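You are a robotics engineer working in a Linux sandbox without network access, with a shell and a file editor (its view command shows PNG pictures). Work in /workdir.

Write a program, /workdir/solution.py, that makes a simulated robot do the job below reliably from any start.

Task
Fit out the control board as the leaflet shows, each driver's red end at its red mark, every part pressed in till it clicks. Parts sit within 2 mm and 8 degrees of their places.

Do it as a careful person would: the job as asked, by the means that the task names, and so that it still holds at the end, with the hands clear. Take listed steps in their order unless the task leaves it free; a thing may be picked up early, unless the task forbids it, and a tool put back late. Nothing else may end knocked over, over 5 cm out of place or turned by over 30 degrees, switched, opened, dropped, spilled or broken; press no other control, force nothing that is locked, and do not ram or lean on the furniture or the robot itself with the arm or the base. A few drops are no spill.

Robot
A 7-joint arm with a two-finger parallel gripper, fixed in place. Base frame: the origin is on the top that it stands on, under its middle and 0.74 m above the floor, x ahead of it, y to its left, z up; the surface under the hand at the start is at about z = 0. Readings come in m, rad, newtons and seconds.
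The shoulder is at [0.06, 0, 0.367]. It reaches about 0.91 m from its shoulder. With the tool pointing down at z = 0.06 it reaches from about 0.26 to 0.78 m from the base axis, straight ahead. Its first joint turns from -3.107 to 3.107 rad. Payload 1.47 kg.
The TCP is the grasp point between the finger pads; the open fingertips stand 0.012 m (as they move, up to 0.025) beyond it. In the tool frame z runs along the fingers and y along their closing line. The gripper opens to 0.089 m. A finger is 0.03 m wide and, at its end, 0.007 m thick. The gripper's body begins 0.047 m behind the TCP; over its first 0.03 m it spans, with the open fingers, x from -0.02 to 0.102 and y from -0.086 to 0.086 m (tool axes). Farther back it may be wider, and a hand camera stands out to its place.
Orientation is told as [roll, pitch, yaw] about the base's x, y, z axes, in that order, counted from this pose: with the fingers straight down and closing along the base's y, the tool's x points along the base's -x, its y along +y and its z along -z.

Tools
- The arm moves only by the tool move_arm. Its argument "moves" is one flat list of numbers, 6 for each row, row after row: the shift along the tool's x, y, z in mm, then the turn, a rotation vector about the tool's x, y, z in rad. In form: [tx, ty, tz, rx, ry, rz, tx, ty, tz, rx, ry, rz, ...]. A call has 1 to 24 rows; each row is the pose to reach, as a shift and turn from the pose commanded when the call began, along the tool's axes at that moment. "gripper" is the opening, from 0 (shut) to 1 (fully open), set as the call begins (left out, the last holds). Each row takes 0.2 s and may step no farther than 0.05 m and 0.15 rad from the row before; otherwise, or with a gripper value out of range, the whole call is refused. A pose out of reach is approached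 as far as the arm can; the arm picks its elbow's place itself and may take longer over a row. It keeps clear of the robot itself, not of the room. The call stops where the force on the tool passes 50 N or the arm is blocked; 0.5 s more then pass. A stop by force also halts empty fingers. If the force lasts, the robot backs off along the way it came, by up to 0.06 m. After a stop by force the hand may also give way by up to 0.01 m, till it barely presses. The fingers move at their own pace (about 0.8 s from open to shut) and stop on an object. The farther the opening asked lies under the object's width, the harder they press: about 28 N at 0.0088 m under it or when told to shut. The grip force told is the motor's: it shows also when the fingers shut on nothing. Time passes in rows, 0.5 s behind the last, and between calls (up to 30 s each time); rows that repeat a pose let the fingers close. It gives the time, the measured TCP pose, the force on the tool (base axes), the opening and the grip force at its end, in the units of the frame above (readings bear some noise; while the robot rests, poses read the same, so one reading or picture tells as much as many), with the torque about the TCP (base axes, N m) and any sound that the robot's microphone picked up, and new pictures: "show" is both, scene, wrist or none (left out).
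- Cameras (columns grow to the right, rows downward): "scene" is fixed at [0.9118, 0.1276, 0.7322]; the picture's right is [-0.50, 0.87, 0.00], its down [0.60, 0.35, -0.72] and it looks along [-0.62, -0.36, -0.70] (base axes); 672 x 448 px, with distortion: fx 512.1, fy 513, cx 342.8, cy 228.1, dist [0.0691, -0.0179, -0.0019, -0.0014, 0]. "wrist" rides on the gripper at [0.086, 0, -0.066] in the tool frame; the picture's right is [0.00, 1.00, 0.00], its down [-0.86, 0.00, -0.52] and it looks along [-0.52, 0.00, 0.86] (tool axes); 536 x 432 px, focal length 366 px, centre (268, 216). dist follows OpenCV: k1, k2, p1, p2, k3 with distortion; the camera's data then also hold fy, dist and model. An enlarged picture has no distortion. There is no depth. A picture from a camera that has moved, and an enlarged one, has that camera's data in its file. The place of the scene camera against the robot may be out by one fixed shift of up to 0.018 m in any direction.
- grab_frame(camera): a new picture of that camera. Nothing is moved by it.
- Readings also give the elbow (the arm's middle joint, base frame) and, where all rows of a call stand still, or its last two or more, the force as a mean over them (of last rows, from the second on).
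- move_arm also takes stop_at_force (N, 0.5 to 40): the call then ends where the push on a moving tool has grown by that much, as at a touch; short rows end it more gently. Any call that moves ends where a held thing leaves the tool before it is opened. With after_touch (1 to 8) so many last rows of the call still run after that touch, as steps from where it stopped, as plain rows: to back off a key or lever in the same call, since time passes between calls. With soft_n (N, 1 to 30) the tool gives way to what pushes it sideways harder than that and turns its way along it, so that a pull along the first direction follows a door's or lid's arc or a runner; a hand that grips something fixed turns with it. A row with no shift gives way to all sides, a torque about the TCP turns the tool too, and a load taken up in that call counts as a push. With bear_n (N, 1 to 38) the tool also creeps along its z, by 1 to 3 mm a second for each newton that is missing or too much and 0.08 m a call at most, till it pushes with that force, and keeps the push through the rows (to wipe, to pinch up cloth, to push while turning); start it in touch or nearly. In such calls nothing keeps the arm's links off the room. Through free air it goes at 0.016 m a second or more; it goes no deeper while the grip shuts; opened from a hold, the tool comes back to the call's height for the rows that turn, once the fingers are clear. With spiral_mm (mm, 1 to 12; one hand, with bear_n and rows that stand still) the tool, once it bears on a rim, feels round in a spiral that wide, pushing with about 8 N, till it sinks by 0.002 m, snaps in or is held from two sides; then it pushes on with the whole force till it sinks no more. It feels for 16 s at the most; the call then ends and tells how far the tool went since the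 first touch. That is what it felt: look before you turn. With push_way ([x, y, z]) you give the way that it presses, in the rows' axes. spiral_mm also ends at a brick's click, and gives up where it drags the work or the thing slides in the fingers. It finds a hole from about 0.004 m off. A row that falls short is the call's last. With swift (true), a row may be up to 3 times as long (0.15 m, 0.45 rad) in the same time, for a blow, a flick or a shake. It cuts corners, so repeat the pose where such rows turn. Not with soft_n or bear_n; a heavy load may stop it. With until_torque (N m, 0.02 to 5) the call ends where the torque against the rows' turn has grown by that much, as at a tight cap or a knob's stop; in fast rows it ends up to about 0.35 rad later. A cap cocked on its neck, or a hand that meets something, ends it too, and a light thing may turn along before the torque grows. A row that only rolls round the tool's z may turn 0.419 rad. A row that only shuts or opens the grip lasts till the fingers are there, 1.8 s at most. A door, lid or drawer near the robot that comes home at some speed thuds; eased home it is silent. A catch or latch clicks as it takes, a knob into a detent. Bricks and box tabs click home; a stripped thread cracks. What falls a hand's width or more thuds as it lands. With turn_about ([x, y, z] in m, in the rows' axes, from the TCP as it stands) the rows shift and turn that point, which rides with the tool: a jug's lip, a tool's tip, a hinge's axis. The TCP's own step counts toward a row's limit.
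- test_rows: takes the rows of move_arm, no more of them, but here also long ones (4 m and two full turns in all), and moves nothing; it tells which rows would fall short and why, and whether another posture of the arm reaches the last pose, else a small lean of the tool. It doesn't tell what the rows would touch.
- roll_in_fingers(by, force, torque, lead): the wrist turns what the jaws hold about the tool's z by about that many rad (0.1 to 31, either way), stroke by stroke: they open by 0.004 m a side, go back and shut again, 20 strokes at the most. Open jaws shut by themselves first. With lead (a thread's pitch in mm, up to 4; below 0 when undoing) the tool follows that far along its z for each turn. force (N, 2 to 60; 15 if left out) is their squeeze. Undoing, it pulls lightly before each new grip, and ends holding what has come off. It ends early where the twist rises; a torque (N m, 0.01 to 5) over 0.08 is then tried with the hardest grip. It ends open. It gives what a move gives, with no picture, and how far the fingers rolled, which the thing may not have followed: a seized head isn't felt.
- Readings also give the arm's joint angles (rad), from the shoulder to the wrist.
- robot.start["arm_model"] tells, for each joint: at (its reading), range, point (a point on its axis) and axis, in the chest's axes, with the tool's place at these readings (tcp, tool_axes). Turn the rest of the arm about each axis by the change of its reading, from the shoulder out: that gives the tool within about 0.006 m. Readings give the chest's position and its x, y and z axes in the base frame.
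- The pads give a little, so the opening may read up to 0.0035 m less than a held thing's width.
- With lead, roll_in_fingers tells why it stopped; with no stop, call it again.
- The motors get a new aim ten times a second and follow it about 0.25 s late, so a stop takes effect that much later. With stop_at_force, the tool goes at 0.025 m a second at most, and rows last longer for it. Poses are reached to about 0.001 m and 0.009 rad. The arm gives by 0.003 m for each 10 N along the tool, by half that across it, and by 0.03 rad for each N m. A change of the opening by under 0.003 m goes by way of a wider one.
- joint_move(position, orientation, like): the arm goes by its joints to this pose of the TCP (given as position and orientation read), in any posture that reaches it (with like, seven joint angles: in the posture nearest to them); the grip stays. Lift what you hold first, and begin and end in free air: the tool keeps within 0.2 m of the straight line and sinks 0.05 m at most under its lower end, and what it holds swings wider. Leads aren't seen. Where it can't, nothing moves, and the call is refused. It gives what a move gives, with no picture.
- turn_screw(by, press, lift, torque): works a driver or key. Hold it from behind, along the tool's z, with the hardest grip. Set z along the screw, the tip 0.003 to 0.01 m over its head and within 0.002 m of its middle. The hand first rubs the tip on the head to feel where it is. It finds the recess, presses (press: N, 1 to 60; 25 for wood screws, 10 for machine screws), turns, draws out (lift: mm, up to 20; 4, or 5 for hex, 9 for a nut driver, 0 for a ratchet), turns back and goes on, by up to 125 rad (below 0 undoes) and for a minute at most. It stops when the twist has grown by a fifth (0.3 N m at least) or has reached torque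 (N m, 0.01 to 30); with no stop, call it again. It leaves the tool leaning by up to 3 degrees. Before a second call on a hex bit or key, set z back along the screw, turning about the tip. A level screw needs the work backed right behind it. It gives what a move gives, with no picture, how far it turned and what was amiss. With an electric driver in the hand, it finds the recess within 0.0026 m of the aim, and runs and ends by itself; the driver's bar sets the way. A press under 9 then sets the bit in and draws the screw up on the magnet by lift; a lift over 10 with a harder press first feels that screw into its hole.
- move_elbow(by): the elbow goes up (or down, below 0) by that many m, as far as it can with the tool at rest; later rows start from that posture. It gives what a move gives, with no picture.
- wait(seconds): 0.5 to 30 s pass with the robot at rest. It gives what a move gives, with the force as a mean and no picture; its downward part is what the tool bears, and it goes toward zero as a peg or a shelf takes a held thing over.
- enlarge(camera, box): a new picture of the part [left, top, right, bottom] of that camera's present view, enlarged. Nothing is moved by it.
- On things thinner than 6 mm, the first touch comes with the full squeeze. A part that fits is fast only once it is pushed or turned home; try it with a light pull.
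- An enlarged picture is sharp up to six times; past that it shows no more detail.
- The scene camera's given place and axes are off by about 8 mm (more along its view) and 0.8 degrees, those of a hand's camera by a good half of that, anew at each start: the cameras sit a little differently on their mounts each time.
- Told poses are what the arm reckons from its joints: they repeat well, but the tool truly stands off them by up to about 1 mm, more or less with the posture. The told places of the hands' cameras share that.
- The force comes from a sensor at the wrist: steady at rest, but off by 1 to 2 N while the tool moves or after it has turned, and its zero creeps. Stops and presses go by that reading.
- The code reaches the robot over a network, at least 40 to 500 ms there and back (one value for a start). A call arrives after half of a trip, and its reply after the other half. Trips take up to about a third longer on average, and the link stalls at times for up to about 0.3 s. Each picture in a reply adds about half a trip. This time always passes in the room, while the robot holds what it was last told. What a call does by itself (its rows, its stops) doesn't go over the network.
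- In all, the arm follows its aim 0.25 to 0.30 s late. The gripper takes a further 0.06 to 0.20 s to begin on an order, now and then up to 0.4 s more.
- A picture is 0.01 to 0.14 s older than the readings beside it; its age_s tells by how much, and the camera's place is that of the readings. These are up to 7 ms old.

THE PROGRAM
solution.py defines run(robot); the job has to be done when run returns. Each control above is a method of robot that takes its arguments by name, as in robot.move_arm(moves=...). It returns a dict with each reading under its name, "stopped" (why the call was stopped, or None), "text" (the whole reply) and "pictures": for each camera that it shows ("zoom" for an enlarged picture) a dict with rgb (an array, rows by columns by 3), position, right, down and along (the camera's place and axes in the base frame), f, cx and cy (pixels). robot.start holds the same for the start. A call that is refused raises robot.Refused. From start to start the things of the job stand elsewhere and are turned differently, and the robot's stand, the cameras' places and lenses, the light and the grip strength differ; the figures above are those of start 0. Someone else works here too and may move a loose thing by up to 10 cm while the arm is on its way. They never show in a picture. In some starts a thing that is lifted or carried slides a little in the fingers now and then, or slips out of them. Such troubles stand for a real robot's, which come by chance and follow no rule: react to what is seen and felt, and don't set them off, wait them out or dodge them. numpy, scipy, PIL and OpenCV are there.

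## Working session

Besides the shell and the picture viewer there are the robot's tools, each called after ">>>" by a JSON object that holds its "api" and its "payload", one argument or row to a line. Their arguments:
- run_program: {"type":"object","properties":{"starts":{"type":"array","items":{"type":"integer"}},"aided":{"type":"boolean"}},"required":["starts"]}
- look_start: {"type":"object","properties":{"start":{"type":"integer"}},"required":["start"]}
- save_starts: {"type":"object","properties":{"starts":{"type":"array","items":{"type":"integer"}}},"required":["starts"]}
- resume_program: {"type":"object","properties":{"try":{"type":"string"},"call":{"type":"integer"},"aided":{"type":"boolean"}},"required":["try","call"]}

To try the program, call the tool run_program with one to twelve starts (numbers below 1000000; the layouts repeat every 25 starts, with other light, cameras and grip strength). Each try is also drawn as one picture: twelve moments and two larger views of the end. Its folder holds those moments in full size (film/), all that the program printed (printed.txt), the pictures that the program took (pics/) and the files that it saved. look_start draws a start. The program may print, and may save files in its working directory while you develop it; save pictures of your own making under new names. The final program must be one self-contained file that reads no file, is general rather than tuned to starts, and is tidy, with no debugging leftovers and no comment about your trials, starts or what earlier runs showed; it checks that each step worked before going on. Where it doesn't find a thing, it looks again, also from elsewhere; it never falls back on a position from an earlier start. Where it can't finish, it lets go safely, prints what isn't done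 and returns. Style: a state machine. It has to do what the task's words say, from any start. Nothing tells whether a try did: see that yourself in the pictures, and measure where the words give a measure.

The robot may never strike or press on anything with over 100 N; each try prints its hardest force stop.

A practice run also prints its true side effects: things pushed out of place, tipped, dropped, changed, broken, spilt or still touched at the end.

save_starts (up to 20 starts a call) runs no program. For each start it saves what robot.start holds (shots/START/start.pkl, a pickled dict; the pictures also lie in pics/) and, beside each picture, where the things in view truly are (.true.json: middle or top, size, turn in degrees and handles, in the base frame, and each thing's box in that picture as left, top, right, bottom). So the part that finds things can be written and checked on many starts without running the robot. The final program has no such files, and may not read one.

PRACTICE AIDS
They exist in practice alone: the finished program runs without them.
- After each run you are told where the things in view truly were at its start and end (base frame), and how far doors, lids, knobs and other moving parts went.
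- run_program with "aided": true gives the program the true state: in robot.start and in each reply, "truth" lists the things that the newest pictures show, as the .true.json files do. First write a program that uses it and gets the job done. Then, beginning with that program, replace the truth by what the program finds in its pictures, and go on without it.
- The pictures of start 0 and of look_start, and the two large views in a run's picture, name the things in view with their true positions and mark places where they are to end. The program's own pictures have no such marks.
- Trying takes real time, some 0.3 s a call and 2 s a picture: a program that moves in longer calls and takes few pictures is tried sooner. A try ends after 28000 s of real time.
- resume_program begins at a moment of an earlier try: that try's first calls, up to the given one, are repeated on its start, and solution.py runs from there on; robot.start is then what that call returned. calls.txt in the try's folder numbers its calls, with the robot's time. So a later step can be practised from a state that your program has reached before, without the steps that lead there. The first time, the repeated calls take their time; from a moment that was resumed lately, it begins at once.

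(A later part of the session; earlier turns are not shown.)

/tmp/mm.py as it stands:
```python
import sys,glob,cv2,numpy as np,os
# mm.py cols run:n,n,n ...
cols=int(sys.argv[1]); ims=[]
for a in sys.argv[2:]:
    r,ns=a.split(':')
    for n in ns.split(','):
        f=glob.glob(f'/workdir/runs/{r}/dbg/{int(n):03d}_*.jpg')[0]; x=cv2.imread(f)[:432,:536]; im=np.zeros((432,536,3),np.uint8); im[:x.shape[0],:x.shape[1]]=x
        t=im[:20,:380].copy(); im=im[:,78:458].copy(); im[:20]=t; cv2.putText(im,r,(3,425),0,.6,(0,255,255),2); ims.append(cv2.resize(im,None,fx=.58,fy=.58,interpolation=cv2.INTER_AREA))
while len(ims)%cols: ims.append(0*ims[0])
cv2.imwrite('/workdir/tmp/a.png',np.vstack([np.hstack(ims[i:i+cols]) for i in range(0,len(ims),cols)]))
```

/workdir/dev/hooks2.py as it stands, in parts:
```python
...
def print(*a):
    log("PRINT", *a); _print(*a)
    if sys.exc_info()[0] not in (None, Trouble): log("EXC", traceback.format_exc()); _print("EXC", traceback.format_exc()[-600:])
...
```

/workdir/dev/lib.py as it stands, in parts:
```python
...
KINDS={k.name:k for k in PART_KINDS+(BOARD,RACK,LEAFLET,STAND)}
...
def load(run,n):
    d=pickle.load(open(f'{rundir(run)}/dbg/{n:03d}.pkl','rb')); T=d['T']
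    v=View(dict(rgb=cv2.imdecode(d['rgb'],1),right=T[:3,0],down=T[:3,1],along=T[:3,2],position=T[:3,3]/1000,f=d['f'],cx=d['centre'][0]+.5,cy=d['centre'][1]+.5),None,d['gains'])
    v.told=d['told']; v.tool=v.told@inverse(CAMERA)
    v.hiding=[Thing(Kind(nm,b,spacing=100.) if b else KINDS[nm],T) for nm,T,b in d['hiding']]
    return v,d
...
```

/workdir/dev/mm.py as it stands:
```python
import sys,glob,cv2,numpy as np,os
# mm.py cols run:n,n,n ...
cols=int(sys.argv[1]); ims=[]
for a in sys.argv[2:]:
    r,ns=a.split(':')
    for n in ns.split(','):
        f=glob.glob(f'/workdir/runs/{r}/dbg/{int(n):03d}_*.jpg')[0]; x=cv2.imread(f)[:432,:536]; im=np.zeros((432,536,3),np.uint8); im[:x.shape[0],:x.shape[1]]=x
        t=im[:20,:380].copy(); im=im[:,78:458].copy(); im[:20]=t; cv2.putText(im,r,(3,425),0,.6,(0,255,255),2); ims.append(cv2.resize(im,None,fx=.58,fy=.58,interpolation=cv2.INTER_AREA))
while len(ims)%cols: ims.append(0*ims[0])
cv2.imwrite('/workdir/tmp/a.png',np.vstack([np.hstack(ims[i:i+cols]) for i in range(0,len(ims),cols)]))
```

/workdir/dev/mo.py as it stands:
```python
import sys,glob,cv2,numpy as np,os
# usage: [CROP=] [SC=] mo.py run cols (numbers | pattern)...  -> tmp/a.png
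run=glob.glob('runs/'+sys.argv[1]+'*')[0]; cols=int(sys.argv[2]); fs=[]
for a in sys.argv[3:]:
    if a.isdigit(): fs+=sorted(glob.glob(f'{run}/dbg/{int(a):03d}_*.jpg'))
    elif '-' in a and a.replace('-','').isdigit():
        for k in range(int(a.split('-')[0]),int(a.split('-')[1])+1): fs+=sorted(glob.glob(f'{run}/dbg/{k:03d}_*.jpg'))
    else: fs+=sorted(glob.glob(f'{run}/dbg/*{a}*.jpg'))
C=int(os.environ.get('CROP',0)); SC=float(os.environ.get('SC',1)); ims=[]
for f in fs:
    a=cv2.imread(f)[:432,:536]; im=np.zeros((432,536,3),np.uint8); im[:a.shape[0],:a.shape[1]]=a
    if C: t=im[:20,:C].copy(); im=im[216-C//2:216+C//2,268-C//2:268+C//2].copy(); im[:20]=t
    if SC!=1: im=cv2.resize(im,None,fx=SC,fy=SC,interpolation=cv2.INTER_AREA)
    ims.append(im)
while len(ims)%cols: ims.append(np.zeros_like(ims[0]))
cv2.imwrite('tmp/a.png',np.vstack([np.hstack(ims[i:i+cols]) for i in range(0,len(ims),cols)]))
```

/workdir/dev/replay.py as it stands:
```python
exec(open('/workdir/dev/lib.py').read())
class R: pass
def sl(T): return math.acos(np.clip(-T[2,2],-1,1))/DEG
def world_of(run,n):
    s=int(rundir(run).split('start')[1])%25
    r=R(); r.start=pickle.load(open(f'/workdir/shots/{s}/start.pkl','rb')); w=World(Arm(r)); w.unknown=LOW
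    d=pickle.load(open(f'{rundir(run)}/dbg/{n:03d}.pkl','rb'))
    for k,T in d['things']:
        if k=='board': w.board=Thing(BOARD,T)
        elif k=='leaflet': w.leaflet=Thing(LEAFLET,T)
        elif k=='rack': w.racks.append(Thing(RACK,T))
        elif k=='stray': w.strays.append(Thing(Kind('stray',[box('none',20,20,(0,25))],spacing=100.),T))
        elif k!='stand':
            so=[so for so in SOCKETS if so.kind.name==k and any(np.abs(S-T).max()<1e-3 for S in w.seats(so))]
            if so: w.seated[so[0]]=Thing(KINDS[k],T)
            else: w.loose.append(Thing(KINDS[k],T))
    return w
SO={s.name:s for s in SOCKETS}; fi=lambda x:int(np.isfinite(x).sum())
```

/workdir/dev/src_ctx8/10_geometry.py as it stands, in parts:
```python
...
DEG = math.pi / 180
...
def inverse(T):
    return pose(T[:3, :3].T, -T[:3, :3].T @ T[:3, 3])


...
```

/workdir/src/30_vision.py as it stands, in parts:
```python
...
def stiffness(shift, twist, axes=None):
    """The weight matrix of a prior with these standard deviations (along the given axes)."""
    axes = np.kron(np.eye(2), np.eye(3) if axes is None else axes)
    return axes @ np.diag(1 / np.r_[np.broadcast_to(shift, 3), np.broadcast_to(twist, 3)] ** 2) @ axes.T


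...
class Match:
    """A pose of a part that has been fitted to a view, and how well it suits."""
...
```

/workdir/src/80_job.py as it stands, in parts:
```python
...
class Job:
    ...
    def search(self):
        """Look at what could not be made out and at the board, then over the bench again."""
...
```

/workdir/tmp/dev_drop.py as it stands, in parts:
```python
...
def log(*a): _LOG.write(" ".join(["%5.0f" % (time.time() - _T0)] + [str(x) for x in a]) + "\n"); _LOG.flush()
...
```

>>> {"api": "run_program", "payload": {
  "starts": [28,37,45,25,30,33,36]
}}

```text
start 28: the program ran to its end; ended at 797 s after 570 calls; force stops 0; side effects: none; picture: runs/026_start28/film.png
truly, at the start (base frame, m): axis driver middle [0.277, 0.585, 0.012], turned 168.0 degrees; extruder driver middle [0.17, 0.327, 0.012], turned 16.0 degrees; axis driver middle [0.313, 0.37, 0.012], turned 64.0 degrees; extruder driver middle [0.488, 0.524, 0.012], turned -80.0 degrees; axis driver middle [0.422, 0.361, 0.012], turned 164.0 degrees; firmware stick middle [0.37, 0.371, 0.027], turned -94.0 degrees; narrow terminal plug middle [0.331, -0.133, 0.01], turned 80.0 degrees; wide terminal plug middle [0.439, 0.046, 0.01], turned 44.0 degrees; narrow terminal plug middle [0.422, 0.292, 0.01], turned 71.0 degrees; blade fuse middle [0.232, 0.324, 0.008], turned -166.0 degrees; bed relay middle [0.407, 0.151, 0.012], turned -93.0 degrees; blade fuse middle [0.24, -0.138, 0.002], turned 33.0 degrees; module rack middle [0.373, 0.423, 0.008], turned -94.0 degrees; module rack middle [0.23, 0.475, 0.008], turned -90.0 degrees; control board leaflet middle [0.57, 0.22, 0.133], turned -90.0 degrees
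truly, at the end (base frame, m): axis driver middle [0.297, 0.23, 0.025], turned -90.0 degrees; extruder driver middle [0.297, 0.201, 0.025], turned -90.0 degrees; axis driver middle [0.297, 0.288, 0.025], turned -91.0 degrees; extruder driver middle [0.297, 0.172, 0.025], turned -90.0 degrees; axis driver middle [0.297, 0.259, 0.025], turned -90.0 degrees; firmware stick middle [0.26, 0.172, 0.036], turned 89.0 degrees; narrow terminal plug middle [0.233, 0.213, 0.024], turned -90.0 degrees; wide terminal plug middle [0.234, 0.285, 0.024], turned -90.0 degrees; narrow terminal plug middle [0.233, 0.246, 0.024], turned -90.0 degrees; blade fuse middle [0.264, 0.254, 0.025], turned -90.0 degrees; bed relay middle [0.235, 0.175, 0.025], turned -90.0 degrees; blade fuse middle [0.264, 0.288, 0.024], turned -90.0 degrees; control board leaflet middle [0.57, 0.22, 0.133], turned -90.0 degrees; module rack middle [0.373, 0.423, 0.008], turned -94.0 degrees; module rack middle [0.34, -0.005, 0.008], turned -90.0 degrees; module rack middle [0.23, -0.015, 0.008], turned -90.0 degrees
Trouble: the part is no longer between the fingers.
All parts are fitted.

start 37: the program ran to its end; ended at 923 s after 670 calls; force stops 0; side effects: none; picture: runs/026_start37/film.png
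truly, at the start (base frame, m): axis driver middle [0.229, 0.068, 0.02], turned -58.0 degrees; extruder driver middle [0.257, 0.024, 0.02], turned 122.0 degrees; axis driver middle [0.223, -0.048, 0.012], turned 165.0 degrees; extruder driver middle [0.268, 0.263, 0.012], turned -50.0 degrees; axis driver middle [0.385, 0.047, 0.012], turned -107.0 degrees; firmware stick middle [0.423, 0.086, 0.027], turned -41.0 degrees; narrow terminal plug middle [0.633, -0.081, 0.01], turned -85.0 degrees; wide terminal plug middle [0.804, -0.174, 0.01], turned 106.0 degrees; narrow terminal plug middle [0.532, 0.026, 0.01], turned 96.0 degrees; blade fuse middle [0.497, -0.138, 0.015], turned -123.0 degrees; bed relay middle [0.579, -0.003, 0.012], turned -10.0 degrees; blade fuse middle [0.464, -0.239, 0.002], turned 90.0 degrees; module rack middle [0.384, 0.12, 0.008], turned -41.0 degrees; hand wheel middle [0.219, 0.368, 0.016], turned -5.0 degrees; control board leaflet middle [0.682, 0.1, 0.133], turned -42.0 degrees; module rack middle [0.257, 0.024, 0.008], turned -58.0 degrees
truly, at the end (base frame, m): axis driver middle [0.472, -0.052, 0.025], turned -45.0 degrees; extruder driver middle [0.492, -0.072, 0.025], turned -45.0 degrees; axis driver middle [0.451, -0.031, 0.025], turned -45.0 degrees; extruder driver middle [0.513, -0.093, 0.025], turned -45.0 degrees; axis driver middle [0.431, -0.011, 0.025], turned -45.0 degrees; firmware stick middle [0.487, -0.119, 0.036], turned 134.0 degrees; narrow terminal plug middle [0.439, -0.109, 0.024], turned -45.0 degrees; wide terminal plug middle [0.388, -0.058, 0.024], turned -45.0 degrees; narrow terminal plug middle [0.415, -0.085, 0.024], turned -45.0 degrees; blade fuse middle [0.432, -0.058, 0.024], turned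 -45.0 degrees; bed relay middle [0.467, -0.134, 0.025], turned -45.0 degrees; blade fuse middle [0.408, -0.034, 0.024], turned -45.0 degrees; control board leaflet middle [0.682, 0.1, 0.133], turned -42.0 degrees; module rack middle [0.598, -0.272, 0.008], turned -45.0 degrees; module rack middle [0.668, -0.187, 0.008], turned -45.0 degrees
All parts are fitted.

start 45: the program ran to its end; ended at 774 s after 563 calls; force stops 0; side effects: none; picture: runs/026_start45/film.png
truly, at the start (base frame, m): axis driver middle [0.414, -0.026, 0.012], turned -28.0 degrees; extruder driver middle [0.278, -0.103, 0.012], turned -110.0 degrees; axis driver middle [0.389, -0.208, 0.012], turned -121.0 degrees; extruder driver middle [0.299, 0.072, 0.012], turned -156.0 degrees; axis driver middle [0.475, -0.079, 0.012], turned 101.0 degrees; firmware stick middle [0.462, 0.01, 0.027], turned -60.0 degrees; narrow terminal plug middle [0.723, -0.207, 0.01], turned 74.0 degrees; wide terminal plug middle [0.496, -0.404, 0.01], turned -32.0 degrees; narrow terminal plug middle [0.622, -0.305, 0.01], turned -36.0 degrees; blade fuse middle [0.595, -0.079, 0.002], turned 27.0 degrees; bed relay middle [0.42, -0.417, 0.012], turned -112.0 degrees; blade fuse middle [0.596, -0.165, 0.002], turned 44.0 degrees; module rack middle [0.436, 0.055, 0.008], turned -60.0 degrees; control board leaflet middle [0.721, 0.011, 0.133], turned -46.0 degrees; module rack middle [0.322, -0.067, 0.008], turned -45.0 degrees; hand wheel middle [0.29, 0.226, 0.016], turned -5.0 degrees
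truly, at the end (base frame, m): axis driver middle [0.542, -0.193, 0.025], turned -45.0 degrees; extruder driver middle [0.563, -0.214, 0.025], turned -45.0 degrees; axis driver middle [0.522, -0.173, 0.025], turned -45.0 degrees; extruder driver middle [0.583, -0.234, 0.025], turned -45.0 degrees; axis driver middle [0.501, -0.152, 0.025], turned -45.0 degrees; firmware stick middle [0.557, -0.26, 0.036], turned -45.0 degrees; narrow terminal plug middle [0.509, -0.25, 0.024], turned -44.0 degrees; wide terminal plug middle [0.459, -0.199, 0.024], turned -45.0 degrees; narrow terminal plug middle [0.486, -0.227, 0.024], turned -45.0 degrees; blade fuse middle [0.502, -0.2, 0.024], turned 135.0 degrees; bed relay middle [0.537, -0.276, 0.025], turned -45.0 degrees; blade fuse middle [0.478, -0.176, 0.024], turned -45.0 degrees; control board leaflet middle [0.721, 0.011, 0.133], turned -46.0 degrees; module rack middle [0.322, -0.067, 0.008], turned -45.0 degrees; module rack middle [0.668, -0.414, 0.008], turned -45.0 degrees
All parts are fitted.

start 25: the program ran to its end; ended at 1067 s after 624 calls; force stops 0; side effects: none; picture: runs/026_start25/film.png
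truly, at the start (base frame, m): axis driver middle [0.606, -0.075, 0.02], turned -150.0 degrees; extruder driver middle [0.475, -0.245, 0.012], turned -141.0 degrees; axis driver middle [0.434, -0.238, 0.007], turned -180.0 degrees; extruder driver middle [0.643, -0.296, 0.012], turned 54.0 degrees; axis driver middle [0.421, -0.397, 0.012], turned -165.0 degrees; firmware stick middle [0.482, -0.343, 0.027], turned 178.0 degrees; narrow terminal plug middle [0.149, -0.411, 0.01], turned -42.0 degrees; wide terminal plug middle [-0.013, -0.175, 0.01], turned -4.0 degrees; narrow terminal plug middle [-0.044, -0.357, 0.01], turned 16.0 degrees; blade fuse middle [0.195, -0.423, 0.002], turned 57.0 degrees; bed relay middle [0.151, -0.068, 0.012], turned -105.0 degrees; blade fuse middle [0.295, -0.416, 0.002], turned 15.0 degrees; module rack middle [0.095, -0.34, 0.008], turned 180.0 degrees; module rack middle [0.085, -0.23, 0.008], turned 180.0 degrees; control board leaflet middle [0.267, -0.561, 0.133], turned -179.0 degrees
truly, at the end (base frame, m): axis driver middle [0.33, -0.297, 0.025], turned 180.0 degrees; extruder driver middle [0.301, -0.297, 0.025], turned 180.0 degrees; axis driver middle [0.388, -0.297, 0.025], turned -180.0 degrees; extruder driver middle [0.272, -0.297, 0.025], turned -180.0 degrees; axis driver middle [0.359, -0.297, 0.025], turned -180.0 degrees; firmware stick middle [0.272, -0.26, 0.036], turned 0.0 degrees; narrow terminal plug middle [0.346, -0.234, 0.024], turned -180.0 degrees; wide terminal plug middle [0.385, -0.234, 0.024], turned 180.0 degrees; narrow terminal plug middle [0.313, -0.234, 0.024], turned 180.0 degrees; blade fuse middle [0.355, -0.264, 0.024], turned 180.0 degrees; bed relay middle [0.275, -0.235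, 0.025], turned 180.0 degrees; blade fuse middle [0.388, -0.264, 0.024], turned 180.0 degrees; control board leaflet middle [0.267, -0.561, 0.133], turned -179.0 degrees; module rack middle [0.085, -0.23, 0.008], turned 180.0 degrees; module rack middle [0.095, -0.34, 0.008], turned 180.0 degrees
All parts are fitted.

start 30: the program ran to its end; ended at 1208 s after 771 calls; force stops 0; side effects: none; picture: runs/026_start30/film.png
truly, at the start (base frame, m): axis driver middle [0.23, -0.128, 0.012], turned 88.0 degrees; extruder driver middle [0.124, -0.196, 0.012], turned 95.0 degrees; axis driver middle [0.204, -0.313, 0.013], turned -113.0 degrees; extruder driver middle [0.412, -0.221, 0.012], turned -89.0 degrees; axis driver middle [0.37, -0.255, 0.012], turned 179.0 degrees; firmware stick middle [0.29, -0.287, 0.027], turned -90.0 degrees; narrow terminal plug middle [0.06, -0.568, 0.01], turned -137.0 degrees; wide terminal plug middle [0.231, -0.77, 0.01], turned 49.0 degrees; narrow terminal plug middle [0.148, -0.505, 0.01], turned 117.0 degrees; blade fuse middle [0.004, -0.57, 0.002], turned 161.0 degrees; bed relay middle [0.24, -0.655, 0.012], turned -61.0 degrees; blade fuse middle [0.105, -0.447, 0.002], turned -130.0 degrees; control board leaflet middle [0.496, -0.515, 0.133], turned -96.0 degrees; module rack middle [0.29, -0.235, 0.008], turned -90.0 degrees; module rack middle [0.18, -0.225, 0.008], turned -90.0 degrees
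truly, at the end (base frame, m): axis driver middle [0.247, -0.47, 0.025], turned -90.0 degrees; extruder driver middle [0.247, -0.499, 0.025], turned -90.0 degrees; axis driver middle [0.247, -0.412, 0.025], turned -90.0 degrees; extruder driver middle [0.247, -0.528, 0.025], turned -90.0 degrees; axis driver middle [0.247, -0.441, 0.025], turned -90.0 degrees; firmware stick middle [0.21, -0.528, 0.036], turned 90.0 degrees; narrow terminal plug middle [0.183, -0.487, 0.024], turned -90.0 degrees; wide terminal plug middle [0.183, -0.415, 0.024], turned -90.0 degrees; narrow terminal plug middle [0.184, -0.454, 0.024], turned -90.0 degrees; blade fuse middle [0.214, -0.447, 0.024], turned 90.0 degrees; bed relay middle [0.185, -0.525, 0.025], turned -90.0 degrees; blade fuse middle [0.214, -0.412, 0.024], turned 90.0 degrees; control board leaflet middle [0.496, -0.515, 0.133], turned -96.0 degrees; module rack middle [0.18, -0.715, 0.008], turned -90.0 degrees; module rack middle [0.29, -0.705, 0.008], turned -90.0 degrees
Trouble: the part is no longer between the fingers.
All parts are fitted.

start 33: the program ran to its end; ended at 863 s after 611 calls; force stops 0; side effects: none; picture: runs/026_start33/film.png
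truly, at the start (base frame, m): axis driver middle [0.401, 0.492, 0.012], turned -105.0 degrees; extruder driver middle [0.314, 0.452, 0.012], turned 104.0 degrees; axis driver middle [0.323, 0.416, 0.012], turned 63.0 degrees; extruder driver middle [0.357, 0.465, 0.012], turned 89.0 degrees; axis driver middle [0.415, 0.368, 0.02], turned -90.0 degrees; firmware stick middle [0.415, 0.316, 0.027], turned -90.0 degrees; narrow terminal plug middle [0.433, 0.083, 0.01], turned 104.0 degrees; narrow terminal plug middle [0.151, 0.076, 0.01], turned 63.0 degrees; blade fuse middle [0.431, -0.03, 0.002], turned -38.0 degrees; bed relay middle [0.433, 0.201, 0.012], turned 103.0 degrees; blade fuse middle [0.419, 0.246, 0.002], turned -24.0 degrees; module rack middle [0.23, 0.475, 0.008], turned -90.0 degrees; output pulley middle [0.25, 0.665, 0.007], turned -90.0 degrees; module rack middle [0.415, 0.368, 0.008], turned -90.0 degrees
truly, at the end (base frame, m): axis driver middle [0.297, 0.23, 0.025], turned -90.0 degrees; extruder driver middle [0.297, 0.201, 0.025], turned -90.0 degrees; axis driver middle [0.297, 0.288, 0.025], turned -90.0 degrees; extruder driver middle [0.297, 0.172, 0.025], turned -90.0 degrees; axis driver middle [0.297, 0.259, 0.025], turned -90.0 degrees; firmware stick middle [0.26, 0.172, 0.036], turned 90.0 degrees; narrow terminal plug middle [0.233, 0.213, 0.024], turned -90.0 degrees; wide terminal plug middle [0.234, 0.285, 0.024], turned -90.0 degrees; narrow terminal plug middle [0.233, 0.246, 0.024], turned -90.0 degrees; blade fuse middle [0.264, 0.254, 0.024], turned -90.0 degrees; bed relay middle [0.235, 0.175, 0.025], turned -89.0 degrees; blade fuse middle [0.264, 0.288, 0.024], turned -90.0 degrees; control board leaflet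 middle [0.565, 0.259, 0.133], turned -91.0 degrees; module rack middle [0.415, 0.368, 0.008], turned -90.0 degrees; module rack middle [0.34, -0.005, 0.008], turned -90.0 degrees; module rack middle [0.23, -0.015, 0.008], turned -90.0 degrees
All parts are fitted.

start 36: the program ran to its end; ended at 944 s after 601 calls; force stops 0; side effects: none; picture: runs/026_start36/film.png
truly, at the start (base frame, m): axis driver middle [0.227, 0.23, 0.012], turned -147.0 degrees; extruder driver middle [0.219, -0.115, 0.012], turned -153.0 degrees; axis driver middle [0.267, -0.047, 0.012], turned 78.0 degrees; extruder driver middle [0.283, 0.152, 0.012], turned 44.0 degrees; axis driver middle [0.248, 0.133, 0.012], turned 93.0 degrees; firmware stick middle [0.28, 0.029, 0.027], turned -47.0 degrees; narrow terminal plug middle [0.56, -0.31, 0.01], turned 149.0 degrees; wide terminal plug middle [0.296, -0.207, 0.01], turned 126.0 degrees; narrow terminal plug middle [0.497, -0.238, 0.01], turned -91.0 degrees; blade fuse middle [0.519, -0.182, 0.002], turned -162.0 degrees; bed relay middle [0.374, -0.468, 0.012], turned -123.0 degrees; blade fuse middle [0.655, -0.393, 0.002], turned -66.0 degrees; control board leaflet middle [0.624, -0.021, 0.133], turned -58.0 degrees; module rack middle [0.244, 0.067, 0.008], turned -47.0 degrees; module rack middle [0.597, -0.258, 0.008], turned -45.0 degrees; module rack middle [0.18, 0.003, 0.008], turned -45.0 degrees
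truly, at the end (base frame, m): axis driver middle [0.401, -0.122, 0.025], turned -44.0 degrees; extruder driver middle [0.421, -0.143, 0.025], turned -44.0 degrees; axis driver middle [0.36, -0.081, 0.025], turned -45.0 degrees; extruder driver middle [0.442, -0.163, 0.025], turned -45.0 degrees; axis driver middle [0.38, -0.102, 0.025], turned -45.0 degrees; firmware stick middle [0.416, -0.19, 0.036], turned -44.0 degrees; narrow terminal plug middle [0.368, -0.179, 0.024], turned -45.0 degrees; wide terminal plug middle [0.317, -0.128, 0.024], turned -45.0 degrees; narrow terminal plug middle [0.345, -0.156, 0.024], turned -45.0 degrees; blade fuse middle [0.361, -0.129, 0.025], turned -45.0 degrees; bed relay middle [0.396, -0.205, 0.025], turned -45.0 degrees; blade fuse middle [0.337, -0.105, 0.024], turned 135.0 degrees; control board leaflet middle [0.624, -0.021, 0.133], turned -58.0 degrees; module rack middle [0.527, -0.343, 0.008], turned -45.0 degrees; module rack middle [0.597, -0.258, 0.008], turned -45.0 degrees
All parts are fitted.
```

```bash
cd /workdir; cat > dev/sum.sh <<'E'
#!/bin/bash
# one line per start
for d in /workdir/runs/$1_start*; do f=$d/log.txt; echo "$(basename $d) click $(grep -c '^ *[0-9]* CLICK' $f) seated $(grep -c 'SEATED.*True' $f) unsure $(grep -c 'SEATED.*False' $f) |" $(grep -o "== [A-Z_]*" $f | grep "FEEL\|REPLAN\|RAKE\|PLUCK\|LAY_DOWN\|LOOK_FOR\|SEARCH\|MAKE_OUT\|GIVE_UP\|REVIEW\|RECOVER" | sort | uniq -c | awk '{printf "%s:%s ",tolower($3),$1}') "bad $(grep -c BAD $f) exc $(grep -c EXC $f) thud $(grep -c thud $f)"; done
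E
chmod +x dev/sum.sh; dev/sum.sh 025; dev/sum.sh 026; python3 - <<'E'
import glob,re,numpy as np
L=[];Y=[];C=[]
for f in glob.glob('/workdir/runs/026*/log.txt'):
    cur=[];first=False
    for l in open(f):
        if 'fingers 0.0 ->' in l: first=True
        if (m:=re.search(r'grip #.*change \[(\S+) (\S+) (\S+)',l)) and first: Y.append(float(m[2])); first=False
        if m:=re.search(r'LAG \[(\S+) (\S+)',l): cur.append((float(m[1]),float(m[2])))
        if m:=re.search(r'CLICK.*\[(\S+) (\S+) (\S+)',l): L.append(cur); cur=[]; C.append([float(m[k]) for k in (1,2,3)])
print('first y',np.mean(Y),np.std(Y),np.abs(Y).max()); print('hovers',np.bincount([len(c) for c in L]))
for a,b in((0,1),(1,2),(0,2)):
    P=np.array([(c[a],c[b]) for c in L if len(c)>b]); print(a,b,len(P),P.std(0).ravel(),np.corrcoef(P[:,0].ravel(),P[:,1].ravel())[0,1])
print(np.std(C,0),np.abs(C).max(0))
E
```

```text
025_start26 click 12 seated 12 unsure 0 | replan:4 bad 0 exc 0 thud 0
025_start35 click 12 seated 12 unsure 0 | look_for_it:1 recover:1 replan:7 bad 0 exc 0 thud 0
025_start42 click 12 seated 12 unsure 0 | rake:1 replan:2 bad 0 exc 0 thud 0
025_start43 click 11 seated 12 unsure 0 | feel:7 look_for_it:2 recover:2 replan:2 bad 0 exc 0 thud 1
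025_start47 click 12 seated 12 unsure 0 | replan:1 bad 0 exc 0 thud 0
025_start48 click 12 seated 12 unsure 0 | lay_down:1 look_for_it:3 recover:2 replan:16 bad 1 exc 0 thud 0
026_start25 click 12 seated 12 unsure 0 | replan:10 bad 0 exc 0 thud 0
026_start28 click 12 seated 12 unsure 0 | rake:1 recover:1 replan:1 bad 0 exc 0 thud 0
026_start30 click 12 seated 12 unsure 0 | feel:1 lay_down:1 look_for_it:1 rake:1 recover:1 replan:5 bad 1 exc 0 thud 0
026_start33 click 12 seated 12 unsure 0 | replan:6 bad 0 exc 0 thud 0
026_start36 click 12 seated 12 unsure 0 | rake:1 replan:2 search:1 bad 0 exc 0 thud 0
026_start37 click 12 seated 12 unsure 0 | lay_down:1 look_for_it:1 replan:10 bad 1 exc 0 thud 0
026_start45 click 12 seated 12 unsure 0 | rake:1 replan:2 bad 0 exc 0 thud 0
first y 0.09194690265486727 0.13915585206153866 1.11
hovers [ 0 29 13 11  6 24  0  0  0  0  1]
0 1 55 [0.47699161 0.48822681 0.50518979 0.58804722] 0.7528695994031689
1 2 42 [0.49724507 0.62374759 0.57228651 0.64374617] 0.6628955161782527
0 2 42 [0.49583618 0.51536356 0.57228651 0.64374617] 0.6123002365519437
[0.49893065 0.53537485 0.49798009] [1.19 1.26 1.41]
```

```bash
cd /workdir && grep -B7 -A3 "BAD" runs/026_start30/log.txt runs/026_start37/log.txt | cut -d- -f2- | cut -c1-150; echo; grep -A16 "== ALIGN" runs/026_start25/log.txt | grep "LAG\|OFF\|ALIGN" | sed 's/ q .*OFF/ OFF/' | head -60
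```

```text
  589    LAG [0.38 0.36 0.00 | 0.5 -0.2 0.2]
  589 == ALIGN 20 A t673
  590    boardfit [ 219.98 -469.95   -1.35] yaw -90.04 tilt [-2.25  0.82] s 0.84
  590    boardfit [ 219.99 -469.91   -1.33] yaw -90.04 tilt [-2.87  2.36] s 0.85
  590   #186 board here [0.21 -0.29 -0.34 | 0.1 -0.2 -0.0]
  592   grip #203 q 0.45 s 0.46  change [0.47 -0.00 -0.81 | -0.5 -3.1 -0.4] w 5.1 OFF [1.47 -0.26 9.04 | -0.6 3.2 0.6]
  593    LAG [0.44 1.09 0.00 | 0.1 -0.2 0.1]
runs/026_start30/log.txt:  594   grip #220 q 0.55 s 0.54 BAD change [0.00 0.00 0.00 | 0.0 0.0 0.0] w 5.1 OFF [0.52 0.18 8.40 | 0.1 0.4 0.1]
  594 == LAY_DOWN 20 A t676
  606    ! t700 [ -20.3 -474.5   41. ] F [0.1 0.3 1. ] stopped in row 3: force
  608 == LOOK_FOR_IT 20 A t704
-
  600    boardfit [452.34 -71.14  -1.02] yaw -45.13 tilt [-0.12 -0.44] s 0.73
  600    boardfit [452.32 -71.16  -1.04] yaw -45.14 tilt [-0.4 -2.2] s 0.68
  600   #465 board here [0.24 0.25 -0.19 | -0.1 0.1 -0.1]
  602   grip #482 q 0.47 s 0.35  change [1.01 -0.03 -0.22 | 0.1 -5.9 0.2] w 23.2 OFF [-0.03 0.88 10.62 | -5.7 -0.0 -0.2]
  603    LAG [-0.28 -0.00 0.00 | -0.1 0.3 -0.0]
  604   grip #491 q 0.56 s 0.59  change [-0.49 0.01 -0.26 | 0.1 5.6 0.1] w 23.2 OFF [-0.13 -0.54 10.04 | 5.6 -0.0 -0.1]
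  605    LAG [-0.13 0.00 0.00 | 0.0 0.2 0.1]
0.1 0.3 -0.1]
  607 == LAY_DOWN 24 V IN t668
  617    ! t690 [ 381.4 -255.6   35.3] F [ 0.3 -0.2 -0.1] stopped in row 7: force
  619 == LOOK_FOR_IT 24 V IN t695

  274 == ALIGN X t262
  277   grip #53 OFF [-0.44 0.06 9.26 | 0.1 0.1 -0.3]
  277    LAG [-0.09 0.10 0.00 | 0.2 -0.0 0.4]
  278   grip #54 OFF [-0.60 0.20 8.43 | -0.0 0.1 0.1]
  279    LAG [-0.43 0.46 -0.00 | 0.2 0.1 0.0]
  279   grip #55 OFF [-0.60 0.21 8.44 | -0.0 0.0 0.1]
  280    LAG [-0.59 0.60 -0.00 | 0.1 0.1 0.1]
  281   grip #56 OFF [0.32 0.85 8.07 | 0.2 -0.1 0.2]
  282    LAG [0.18 1.36 -0.00 | 0.2 0.1 0.1]
  307 == ALIGN Y t315
  309   grip #67 OFF [-0.23 -0.86 9.29 | 0.0 -1.0 -0.2]
  310    LAG [-0.13 -0.81 -0.00 | -0.1 -0.2 0.3]
  311   grip #68 OFF [-0.21 -0.28 8.03 | 0.1 0.9 -0.1]
  312    LAG [-0.26 -0.73 -0.00 | 0.1 -0.2 0.4]
  313   grip #69 OFF [0.18 -0.06 7.93 | 0.0 0.2 0.3]
  342 == ALIGN Z t367
  344   grip #80 OFF [0.13 -0.43 8.83 | -0.1 -0.4 0.1]
  345    LAG [0.23 -0.59 0.00 | -0.1 0.2 -0.0]
  346   grip #81 OFF [-0.67 0.17 8.34 | 0.3 0.4 0.1]
  346    LAG [-0.43 -0.36 -0.00 | 0.2 0.0 -0.1]
  347   grip #82 OFF [-0.53 0.38 8.04 | -0.1 0.1 0.1]
  348    LAG [-0.38 0.08 0.00 | -0.1 0.2 -0.1]
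  349   grip #83 OFF [-0.51 0.40 8.00 | -0.1 0.1 0.1]
  350    LAG [-0.51 0.18 0.00 | -0.1 0.2 -0.1]
  383 == ALIGN E0 t419
  385   grip #94 OFF [0.02 0.11 9.44 | 0.2 -0.3 -0.4]
  416 == ALIGN E1 t469
  419   grip #105 OFF [0.68 -0.16 9.51 | 0.1 0.1 -0.3]
  420    LAG [0.64 -0.12 0.00 | -0.0 0.2 0.4]
  420   grip #106 OFF [-0.04 0.23 8.24 | 0.1 0.1 0.1]
  487 == ALIGN 20 A t569
  489   grip #125 OFF [0.06 0.74 9.28 | 0.6 0.2 -0.3]
  490    LAG [0.44 1.46 0.00 | -0.2 0.0 0.2]
  491   grip #126 OFF [-0.66 -0.06 8.24 | 0.6 -0.2 0.1]
  492    LAG [-0.50 0.66 0.00 | 0.1 -0.1 -0.1]
  492   grip #127 OFF [-0.04 0.59 8.20 | 0.4 0.2 0.1]
  493    LAG [0.13 1.21 0.00 | 0.2 0.2 -0.0]
  494   grip #128 OFF [0.34 0.65 8.35 | -0.1 -0.2 0.1]
  494    LAG [0.34 1.51 0.00 | -0.0 -0.1 -0.0]
  562 == ALIGN 10 A t677
  564   grip #146 OFF [-0.01 0.37 9.05 | 0.3 0.0 -0.1]
  565    LAG [0.12 0.89 0.00 | -0.0 0.1 0.3]
  566   grip #155 OFF [0.10 -0.02 7.69 | 1.8 -0.0 0.1]
  568    LAG [0.30 0.44 0.00 | 0.3 0.1 0.3]
  568   grip #156 OFF [-0.24 0.47 8.33 | -0.7 -0.0 0.2]
  569    LAG [-0.01 0.92 0.00 | 0.2 0.2 0.1]
  570   grip #157 OFF [-0.02 0.73 7.95 | -0.1 -0.1 0.3]
  571    LAG [0.02 1.28 0.00 | 0.1 0.0 -0.0]
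  609 == ALIGN HOT END t742
  611   grip #193 OFF [0.03 0.12 11.02 | -0.3 -0.1 -0.0]
  652 == ALIGN FAN t807
  654   grip #222 OFF [0.43 -0.01 11.60 | 0.1 0.6 -0.4]
  696 == ALIGN 24 V IN t871
  699   grip #266 OFF [0.06 -0.82 10.96 | -0.4 0.1 0.1]
  701    LAG [0.51 -0.32 0.00 | 0.2 -0.0 0.1]
  702   grip #275 OFF [-0.08 0.21 9.91 | -0.4 0.1 0.1]
  772 == ALIGN RELAY t980
  774   grip #309 OFF [-0.13 0.41 7.75 | -1.0 2.2 -0.7]
  775    LAG [0.38 0.84 0.00 | -0.1 -0.0 0.3]
  776   grip #310 OFF [0.64 0.09 7.82 | 0.1 -0.2 -0.1]
```

```bash
cd /workdir && grep "grip #" runs/026_start30/log.txt | grep -B5 BAD | cut -c1-120; grep "grip #" runs/026_start37/log.txt | grep -B6 BAD | cut -c1-120; python3 dev/mm.py 4 026_start30:183,184,187,204 026_start37:462,463,466,492
```

```text
  563   grip #163 q 0.68 s 0.84  change [-0.04 -0.00 0.02 | 0.1 0.0 -0.1] w 5.1 
  570   grip #164 q 0.54 s 0.95  change [-0.00 -0.00 0.07 | -0.1 -0.2 -0.3] w 5.1 
  576   grip #175 q 0.59 s 0.82  change [-0.06 0.00 0.06 | -0.2 -0.0 0.3] w 5.1 OFF [0.19 0.29 9.43 | -0.3 -0.1 -0.3]
  585   grip #184 q 0.45 s 0.77  change [-0.61 0.00 -0.15 | 0.4 1.3 0.6] w 5.1 OFF [1.81 0.33 -0.31 | -0.4 -1.1 -0.9]
  592   grip #203 q 0.45 s 0.46  change [0.47 -0.00 -0.81 | -0.5 -3.1 -0.4] w 5.1 OFF [1.47 -0.26 9.04 | -0.6 3.2 0.6]
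  594   grip #220 q 0.55 s 0.54 BAD change [0.00 0.00 0.00 | 0.0 0.0 0.0] w 5.1 OFF [0.52 0.18 8.40 | 0.1 0.4 0.1]
  590   grip #436 q 0.48 s 0.35  change [0.59 0.00 0.08 | -0.1 -6.2 0.1] w 23.2 OFF [0.17 0.71 10.32 | -6.1 -0.2 -0.1]
  592   grip #445 q 0.59 s 0.58  change [-0.05 -0.01 -0.66 | 0.2 5.5 -0.0] w 23.2 
  594   grip #454 q 0.59 s 0.59  change [-0.35 0.01 0.39 | -0.1 0.5 -0.0] w 23.2 
  596   grip #463 q 0.59 s 0.59  change [-0.16 -0.00 0.15 | -0.0 0.2 -0.1] w 23.2 
  602   grip #482 q 0.47 s 0.35  change [1.01 -0.03 -0.22 | 0.1 -5.9 0.2] w 23.2 OFF [-0.03 0.88 10.62 | -5.7 -0.0 -0.2]
  604   grip #491 q 0.56 s 0.59  change [-0.49 0.01 -0.26 | 0.1 5.6 0.1] w 23.2 OFF [-0.13 -0.54 10.04 | 5.6 -0.0 -0.1]
  607   grip #508 q 0.47 s 0.34 BAD change [0.00 0.00 0.00 | 0.0 0.0 0.0] w 23.2 OFF [0.28 0.23 9.83 | -0.1 0.3 -0.1]
```

View /workdir/tmp/a.png

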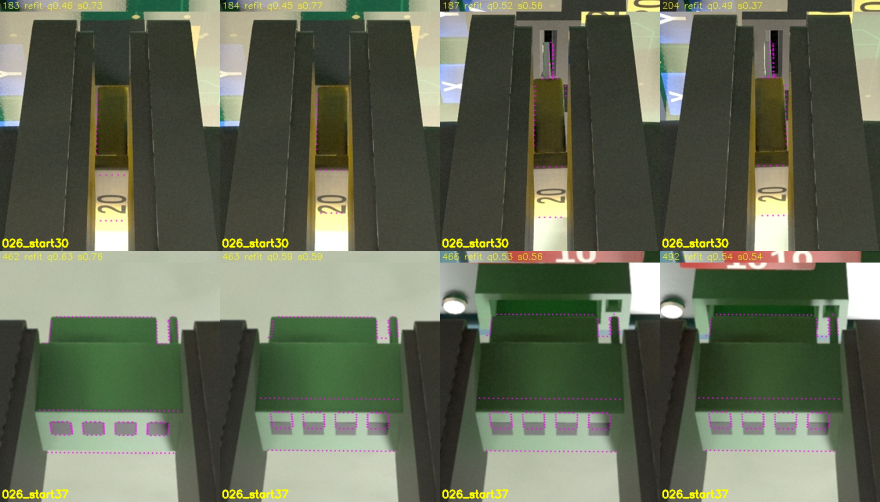

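```bash
cd /workdir && export OMP_NUM_THREADS=1 OPENBLAS_NUM_THREADS=1 && grep -A22 "INSPECT 24 V" runs/026_start37/log.txt | head -24 | cut -c1-140; cat > tmp/t3.py <<'E'
exec(open('/workdir/dev/replay.py').read())
for run,a,b in (('026_start37',420,436),('026_start37',437,445),('026_start37',455,463)):
  print()
  for n in range(a,b+1):
    v,d=load(run,n)
    if 'guess' not in d: continue
    k=KINDS[d['kind']]; m=Match(k,d['pose'],v,stiffness(.05,.001),(.3,),limit=900); g=inverse(v.tool)@m.T
    print(n,'found %.0f s %.2f area %.0f merit %.0f'%(m.found,m.support,m.area,m.merit),g[:3,3].round(1),'%.1f'%(math.atan2(g[0,2],-g[2,2])/DEG))
E
python3 tmp/t3.py; python3 dev/mo.py 026_start37 4 418 419 420 421
```

```text
  517 == INSPECT 24 V IN t576
  520    footprints rack [0.13, 0.12, 0.11, 0.11, 0.11, 0.11]
  521   #255 id wide plug mid [ 803.7 -174.5    9.6] yaw 105 tilt 0 q 0.86 s 0.80 (free 0.89 0.85 low -1.6) rest d 164 1.2s
  521 #256 scan: loose 3 racks 4 strays 3
  522   plan wide plug w23.3 slant 15>15 final True to [388. -58.  21.] grip [ 2.  0. 29.] 0.7s
  522 == REACH 24 V IN t582
  526   refit #257 q 0.47 s 0.29 [0.78 0.51 -1.64 | -0.5 1.0 -0.1]
  526 == INSPECT 24 V IN t590
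  528    footprints rack [0.15, 0.14, 0.13, 0.13, 0.12, 0.12]
  529   #258 id wide plug mid [ 804.1 -174.5    7.5] yaw 106 tilt 0 q 0.91 s 0.87 (free 0.91 0.87 low -2.6) FREE d 167 1.6s
  529 #259 scan: loose 3 racks 4 strays 3
  530   plan wide plug w23.3 slant 15>15 final True to [388. -58.  21.] grip [ 2.  0. 29.] 0.3s
  530 == REACH 24 V IN t593
  532   refit #260 q 0.88 s 0.81 [-0.11 -0.32 0.29 | -0.3 -0.3 -0.3]
  533   refit #261 q 0.87 s 0.82 [-0.58 0.35 0.52 | 0.1 0.5 -0.1]
  535    fingers 0.0 -> 23.2 F [0.  0.  0.1] 22.3
  537 == BRING 24 V IN t608
  538   grip #270 q 0.85 s 0.76  change [-0.67 0.14 0.53 | -0.3 0.9 -0.4] w 23.2 
  543   grip #279 q 0.63 s 0.72  change [0.43 -0.03 -0.55 | 0.2 -1.8 0.1] w 23.2 
  546    boardfit [452.24 -71.15  -1.29] yaw -45.16 tilt [-0.   -1.12] s 0.74
  546    boardfit [452.2  -71.19  -1.35] yaw -45.19 tilt [-0.69 -2.13] s 0.74
  546   #280 board here [0.13 0.27 -0.49 | -0.1 0.1 -0.2]
  547    LAG [-0.18 0.15 0.00 | -0.1 0.2 -0.1]
  547 == ALIGN 24 V IN t619

420 found 85 s 0.57 area 191 merit 277 [ 2.   0.1 28.6] -8.5
421 found 54 s 0.35 area 254 merit 306 [ 2.4  0.1 30.2] -17.8
422 found 85 s 0.54 area 274 merit 356 [ 2.9  0.  30.4] -21.9
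423 found 67 s 0.44 area 251 merit 318 [ 4.8  0.2 28.2] -19.2
424 found 80 s 0.54 area 190 merit 271 [ 2.8  0.1 27.9] -9.0
425 found 44 s 0.29 area 88 merit 132 [ 1.4  0.1 25.7] -13.1
426 found 41 s 0.28 area 87 merit 129 [ 1.   0.1 26. ] -13.0
427 found 41 s 0.27 area 103 merit 144 [-1.1  0.2 28. ] -14.3
428 found 86 s 0.58 area 195 merit 282 [ 1.3  0.2 29.2] -8.5
429 found 34 s 0.26 area 224 merit 262 [ 0.9  0.3 32.6] -13.8
430 found 36 s 0.21 area 278 merit 310 [ 5.9 -0.6 33.1] -14.0
431 found 48 s 0.32 area 209 merit 256 [ 6.8  0.1 27.6] -15.0
432 found 70 s 0.48 area 189 merit 260 [ 3.9  0.1 27.1] -9.4
433 found 45 s 0.31 area -5 merit 41 [ 0.3 -0.1 23.4] -11.5
434 found 42 s 0.28 area 11 merit 53 [-1.7 -0.1 25.4] -13.6
435 found 41 s 0.27 area 20 merit 61 [-3.7  0.5 27.4] -15.7
436 found 48 s 0.35 area 223 merit 275 [-1.1  0.4 32.4] -13.6

437 found 80 s 0.54 area 207 merit 288 [ 2.2  0.1 28.1] -7.1
438 found 88 s 0.59 area 217 merit 305 [ 0.9  0.2 29.5] -8.2
439 found 36 s 0.24 area 138 merit 174 [ 3.2  0.1 30.8] -8.5
440 found 80 s 0.55 area 205 merit 287 [ 2.6  0.1 27.7] -6.8
441 found 80 s 0.54 area 205 merit 286 [ 2.7  0.1 27.5] -6.7
442 found 111 s 0.74 area 200 merit 312 [ 1.9  0.1 27.9] -13.9
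443 found 78 s 0.53 area 195 merit 274 [ 1.8  0.1 27.6] -11.5
444 found 87 s 0.58 area 216 merit 304 [ 0.9  0.2 29.4] -8.2
445 found 87 s 0.58 area 217 merit 305 [ 0.9  0.2 29.5] -8.2

455 found 86 s 0.58 area 215 merit 302 [ 1.   0.2 29.3] -8.1
456 found 88 s 0.59 area 218 merit 307 [ 0.8  0.2 29.5] -8.3
457 found 52 s 0.34 area 210 merit 261 [ 2.4  0.1 29.9] -17.0
458 found 82 s 0.55 area 206 merit 289 [ 2.5  0.1 27.8] -6.8
459 found 113 s 0.76 area 201 merit 314 [ 1.9  0.1 28. ] -14.1
460 found 114 s 0.76 area 201 merit 315 [ 1.8  0.1 28. ] -14.2
461 found 43 s 0.30 area 111 merit 155 [ 0.8  0.1 26. ] -12.1
462 found 117 s 0.76 area 203 merit 318 [ 1.4  0.1 28.5] -14.6
463 found 88 s 0.59 area 219 merit 307 [ 0.8  0.2 29.6] -8.3
```

```bash
cd /workdir; ls; wc -l src/*.py; ls runs | tail -20
```

```text
__pycache__
build.sh
dev
pics
runs
shots
solution.py
src
start0
tmp
   207 src/10_geometry.py
   240 src/20_models.py
   359 src/30_vision.py
   160 src/40_arm.py
   120 src/50_world.py
   394 src/60_sight.py
   361 src/70_plan.py
   492 src/80_job.py
  2333 total
023_start3
024_start1
024_start10
024_start12
024_start20
024_start23
024_start3
025_start26
025_start35
025_start42
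025_start43
025_start47
025_start48
026_start25
026_start28
026_start30
026_start33
026_start36
026_start37
026_start45
```

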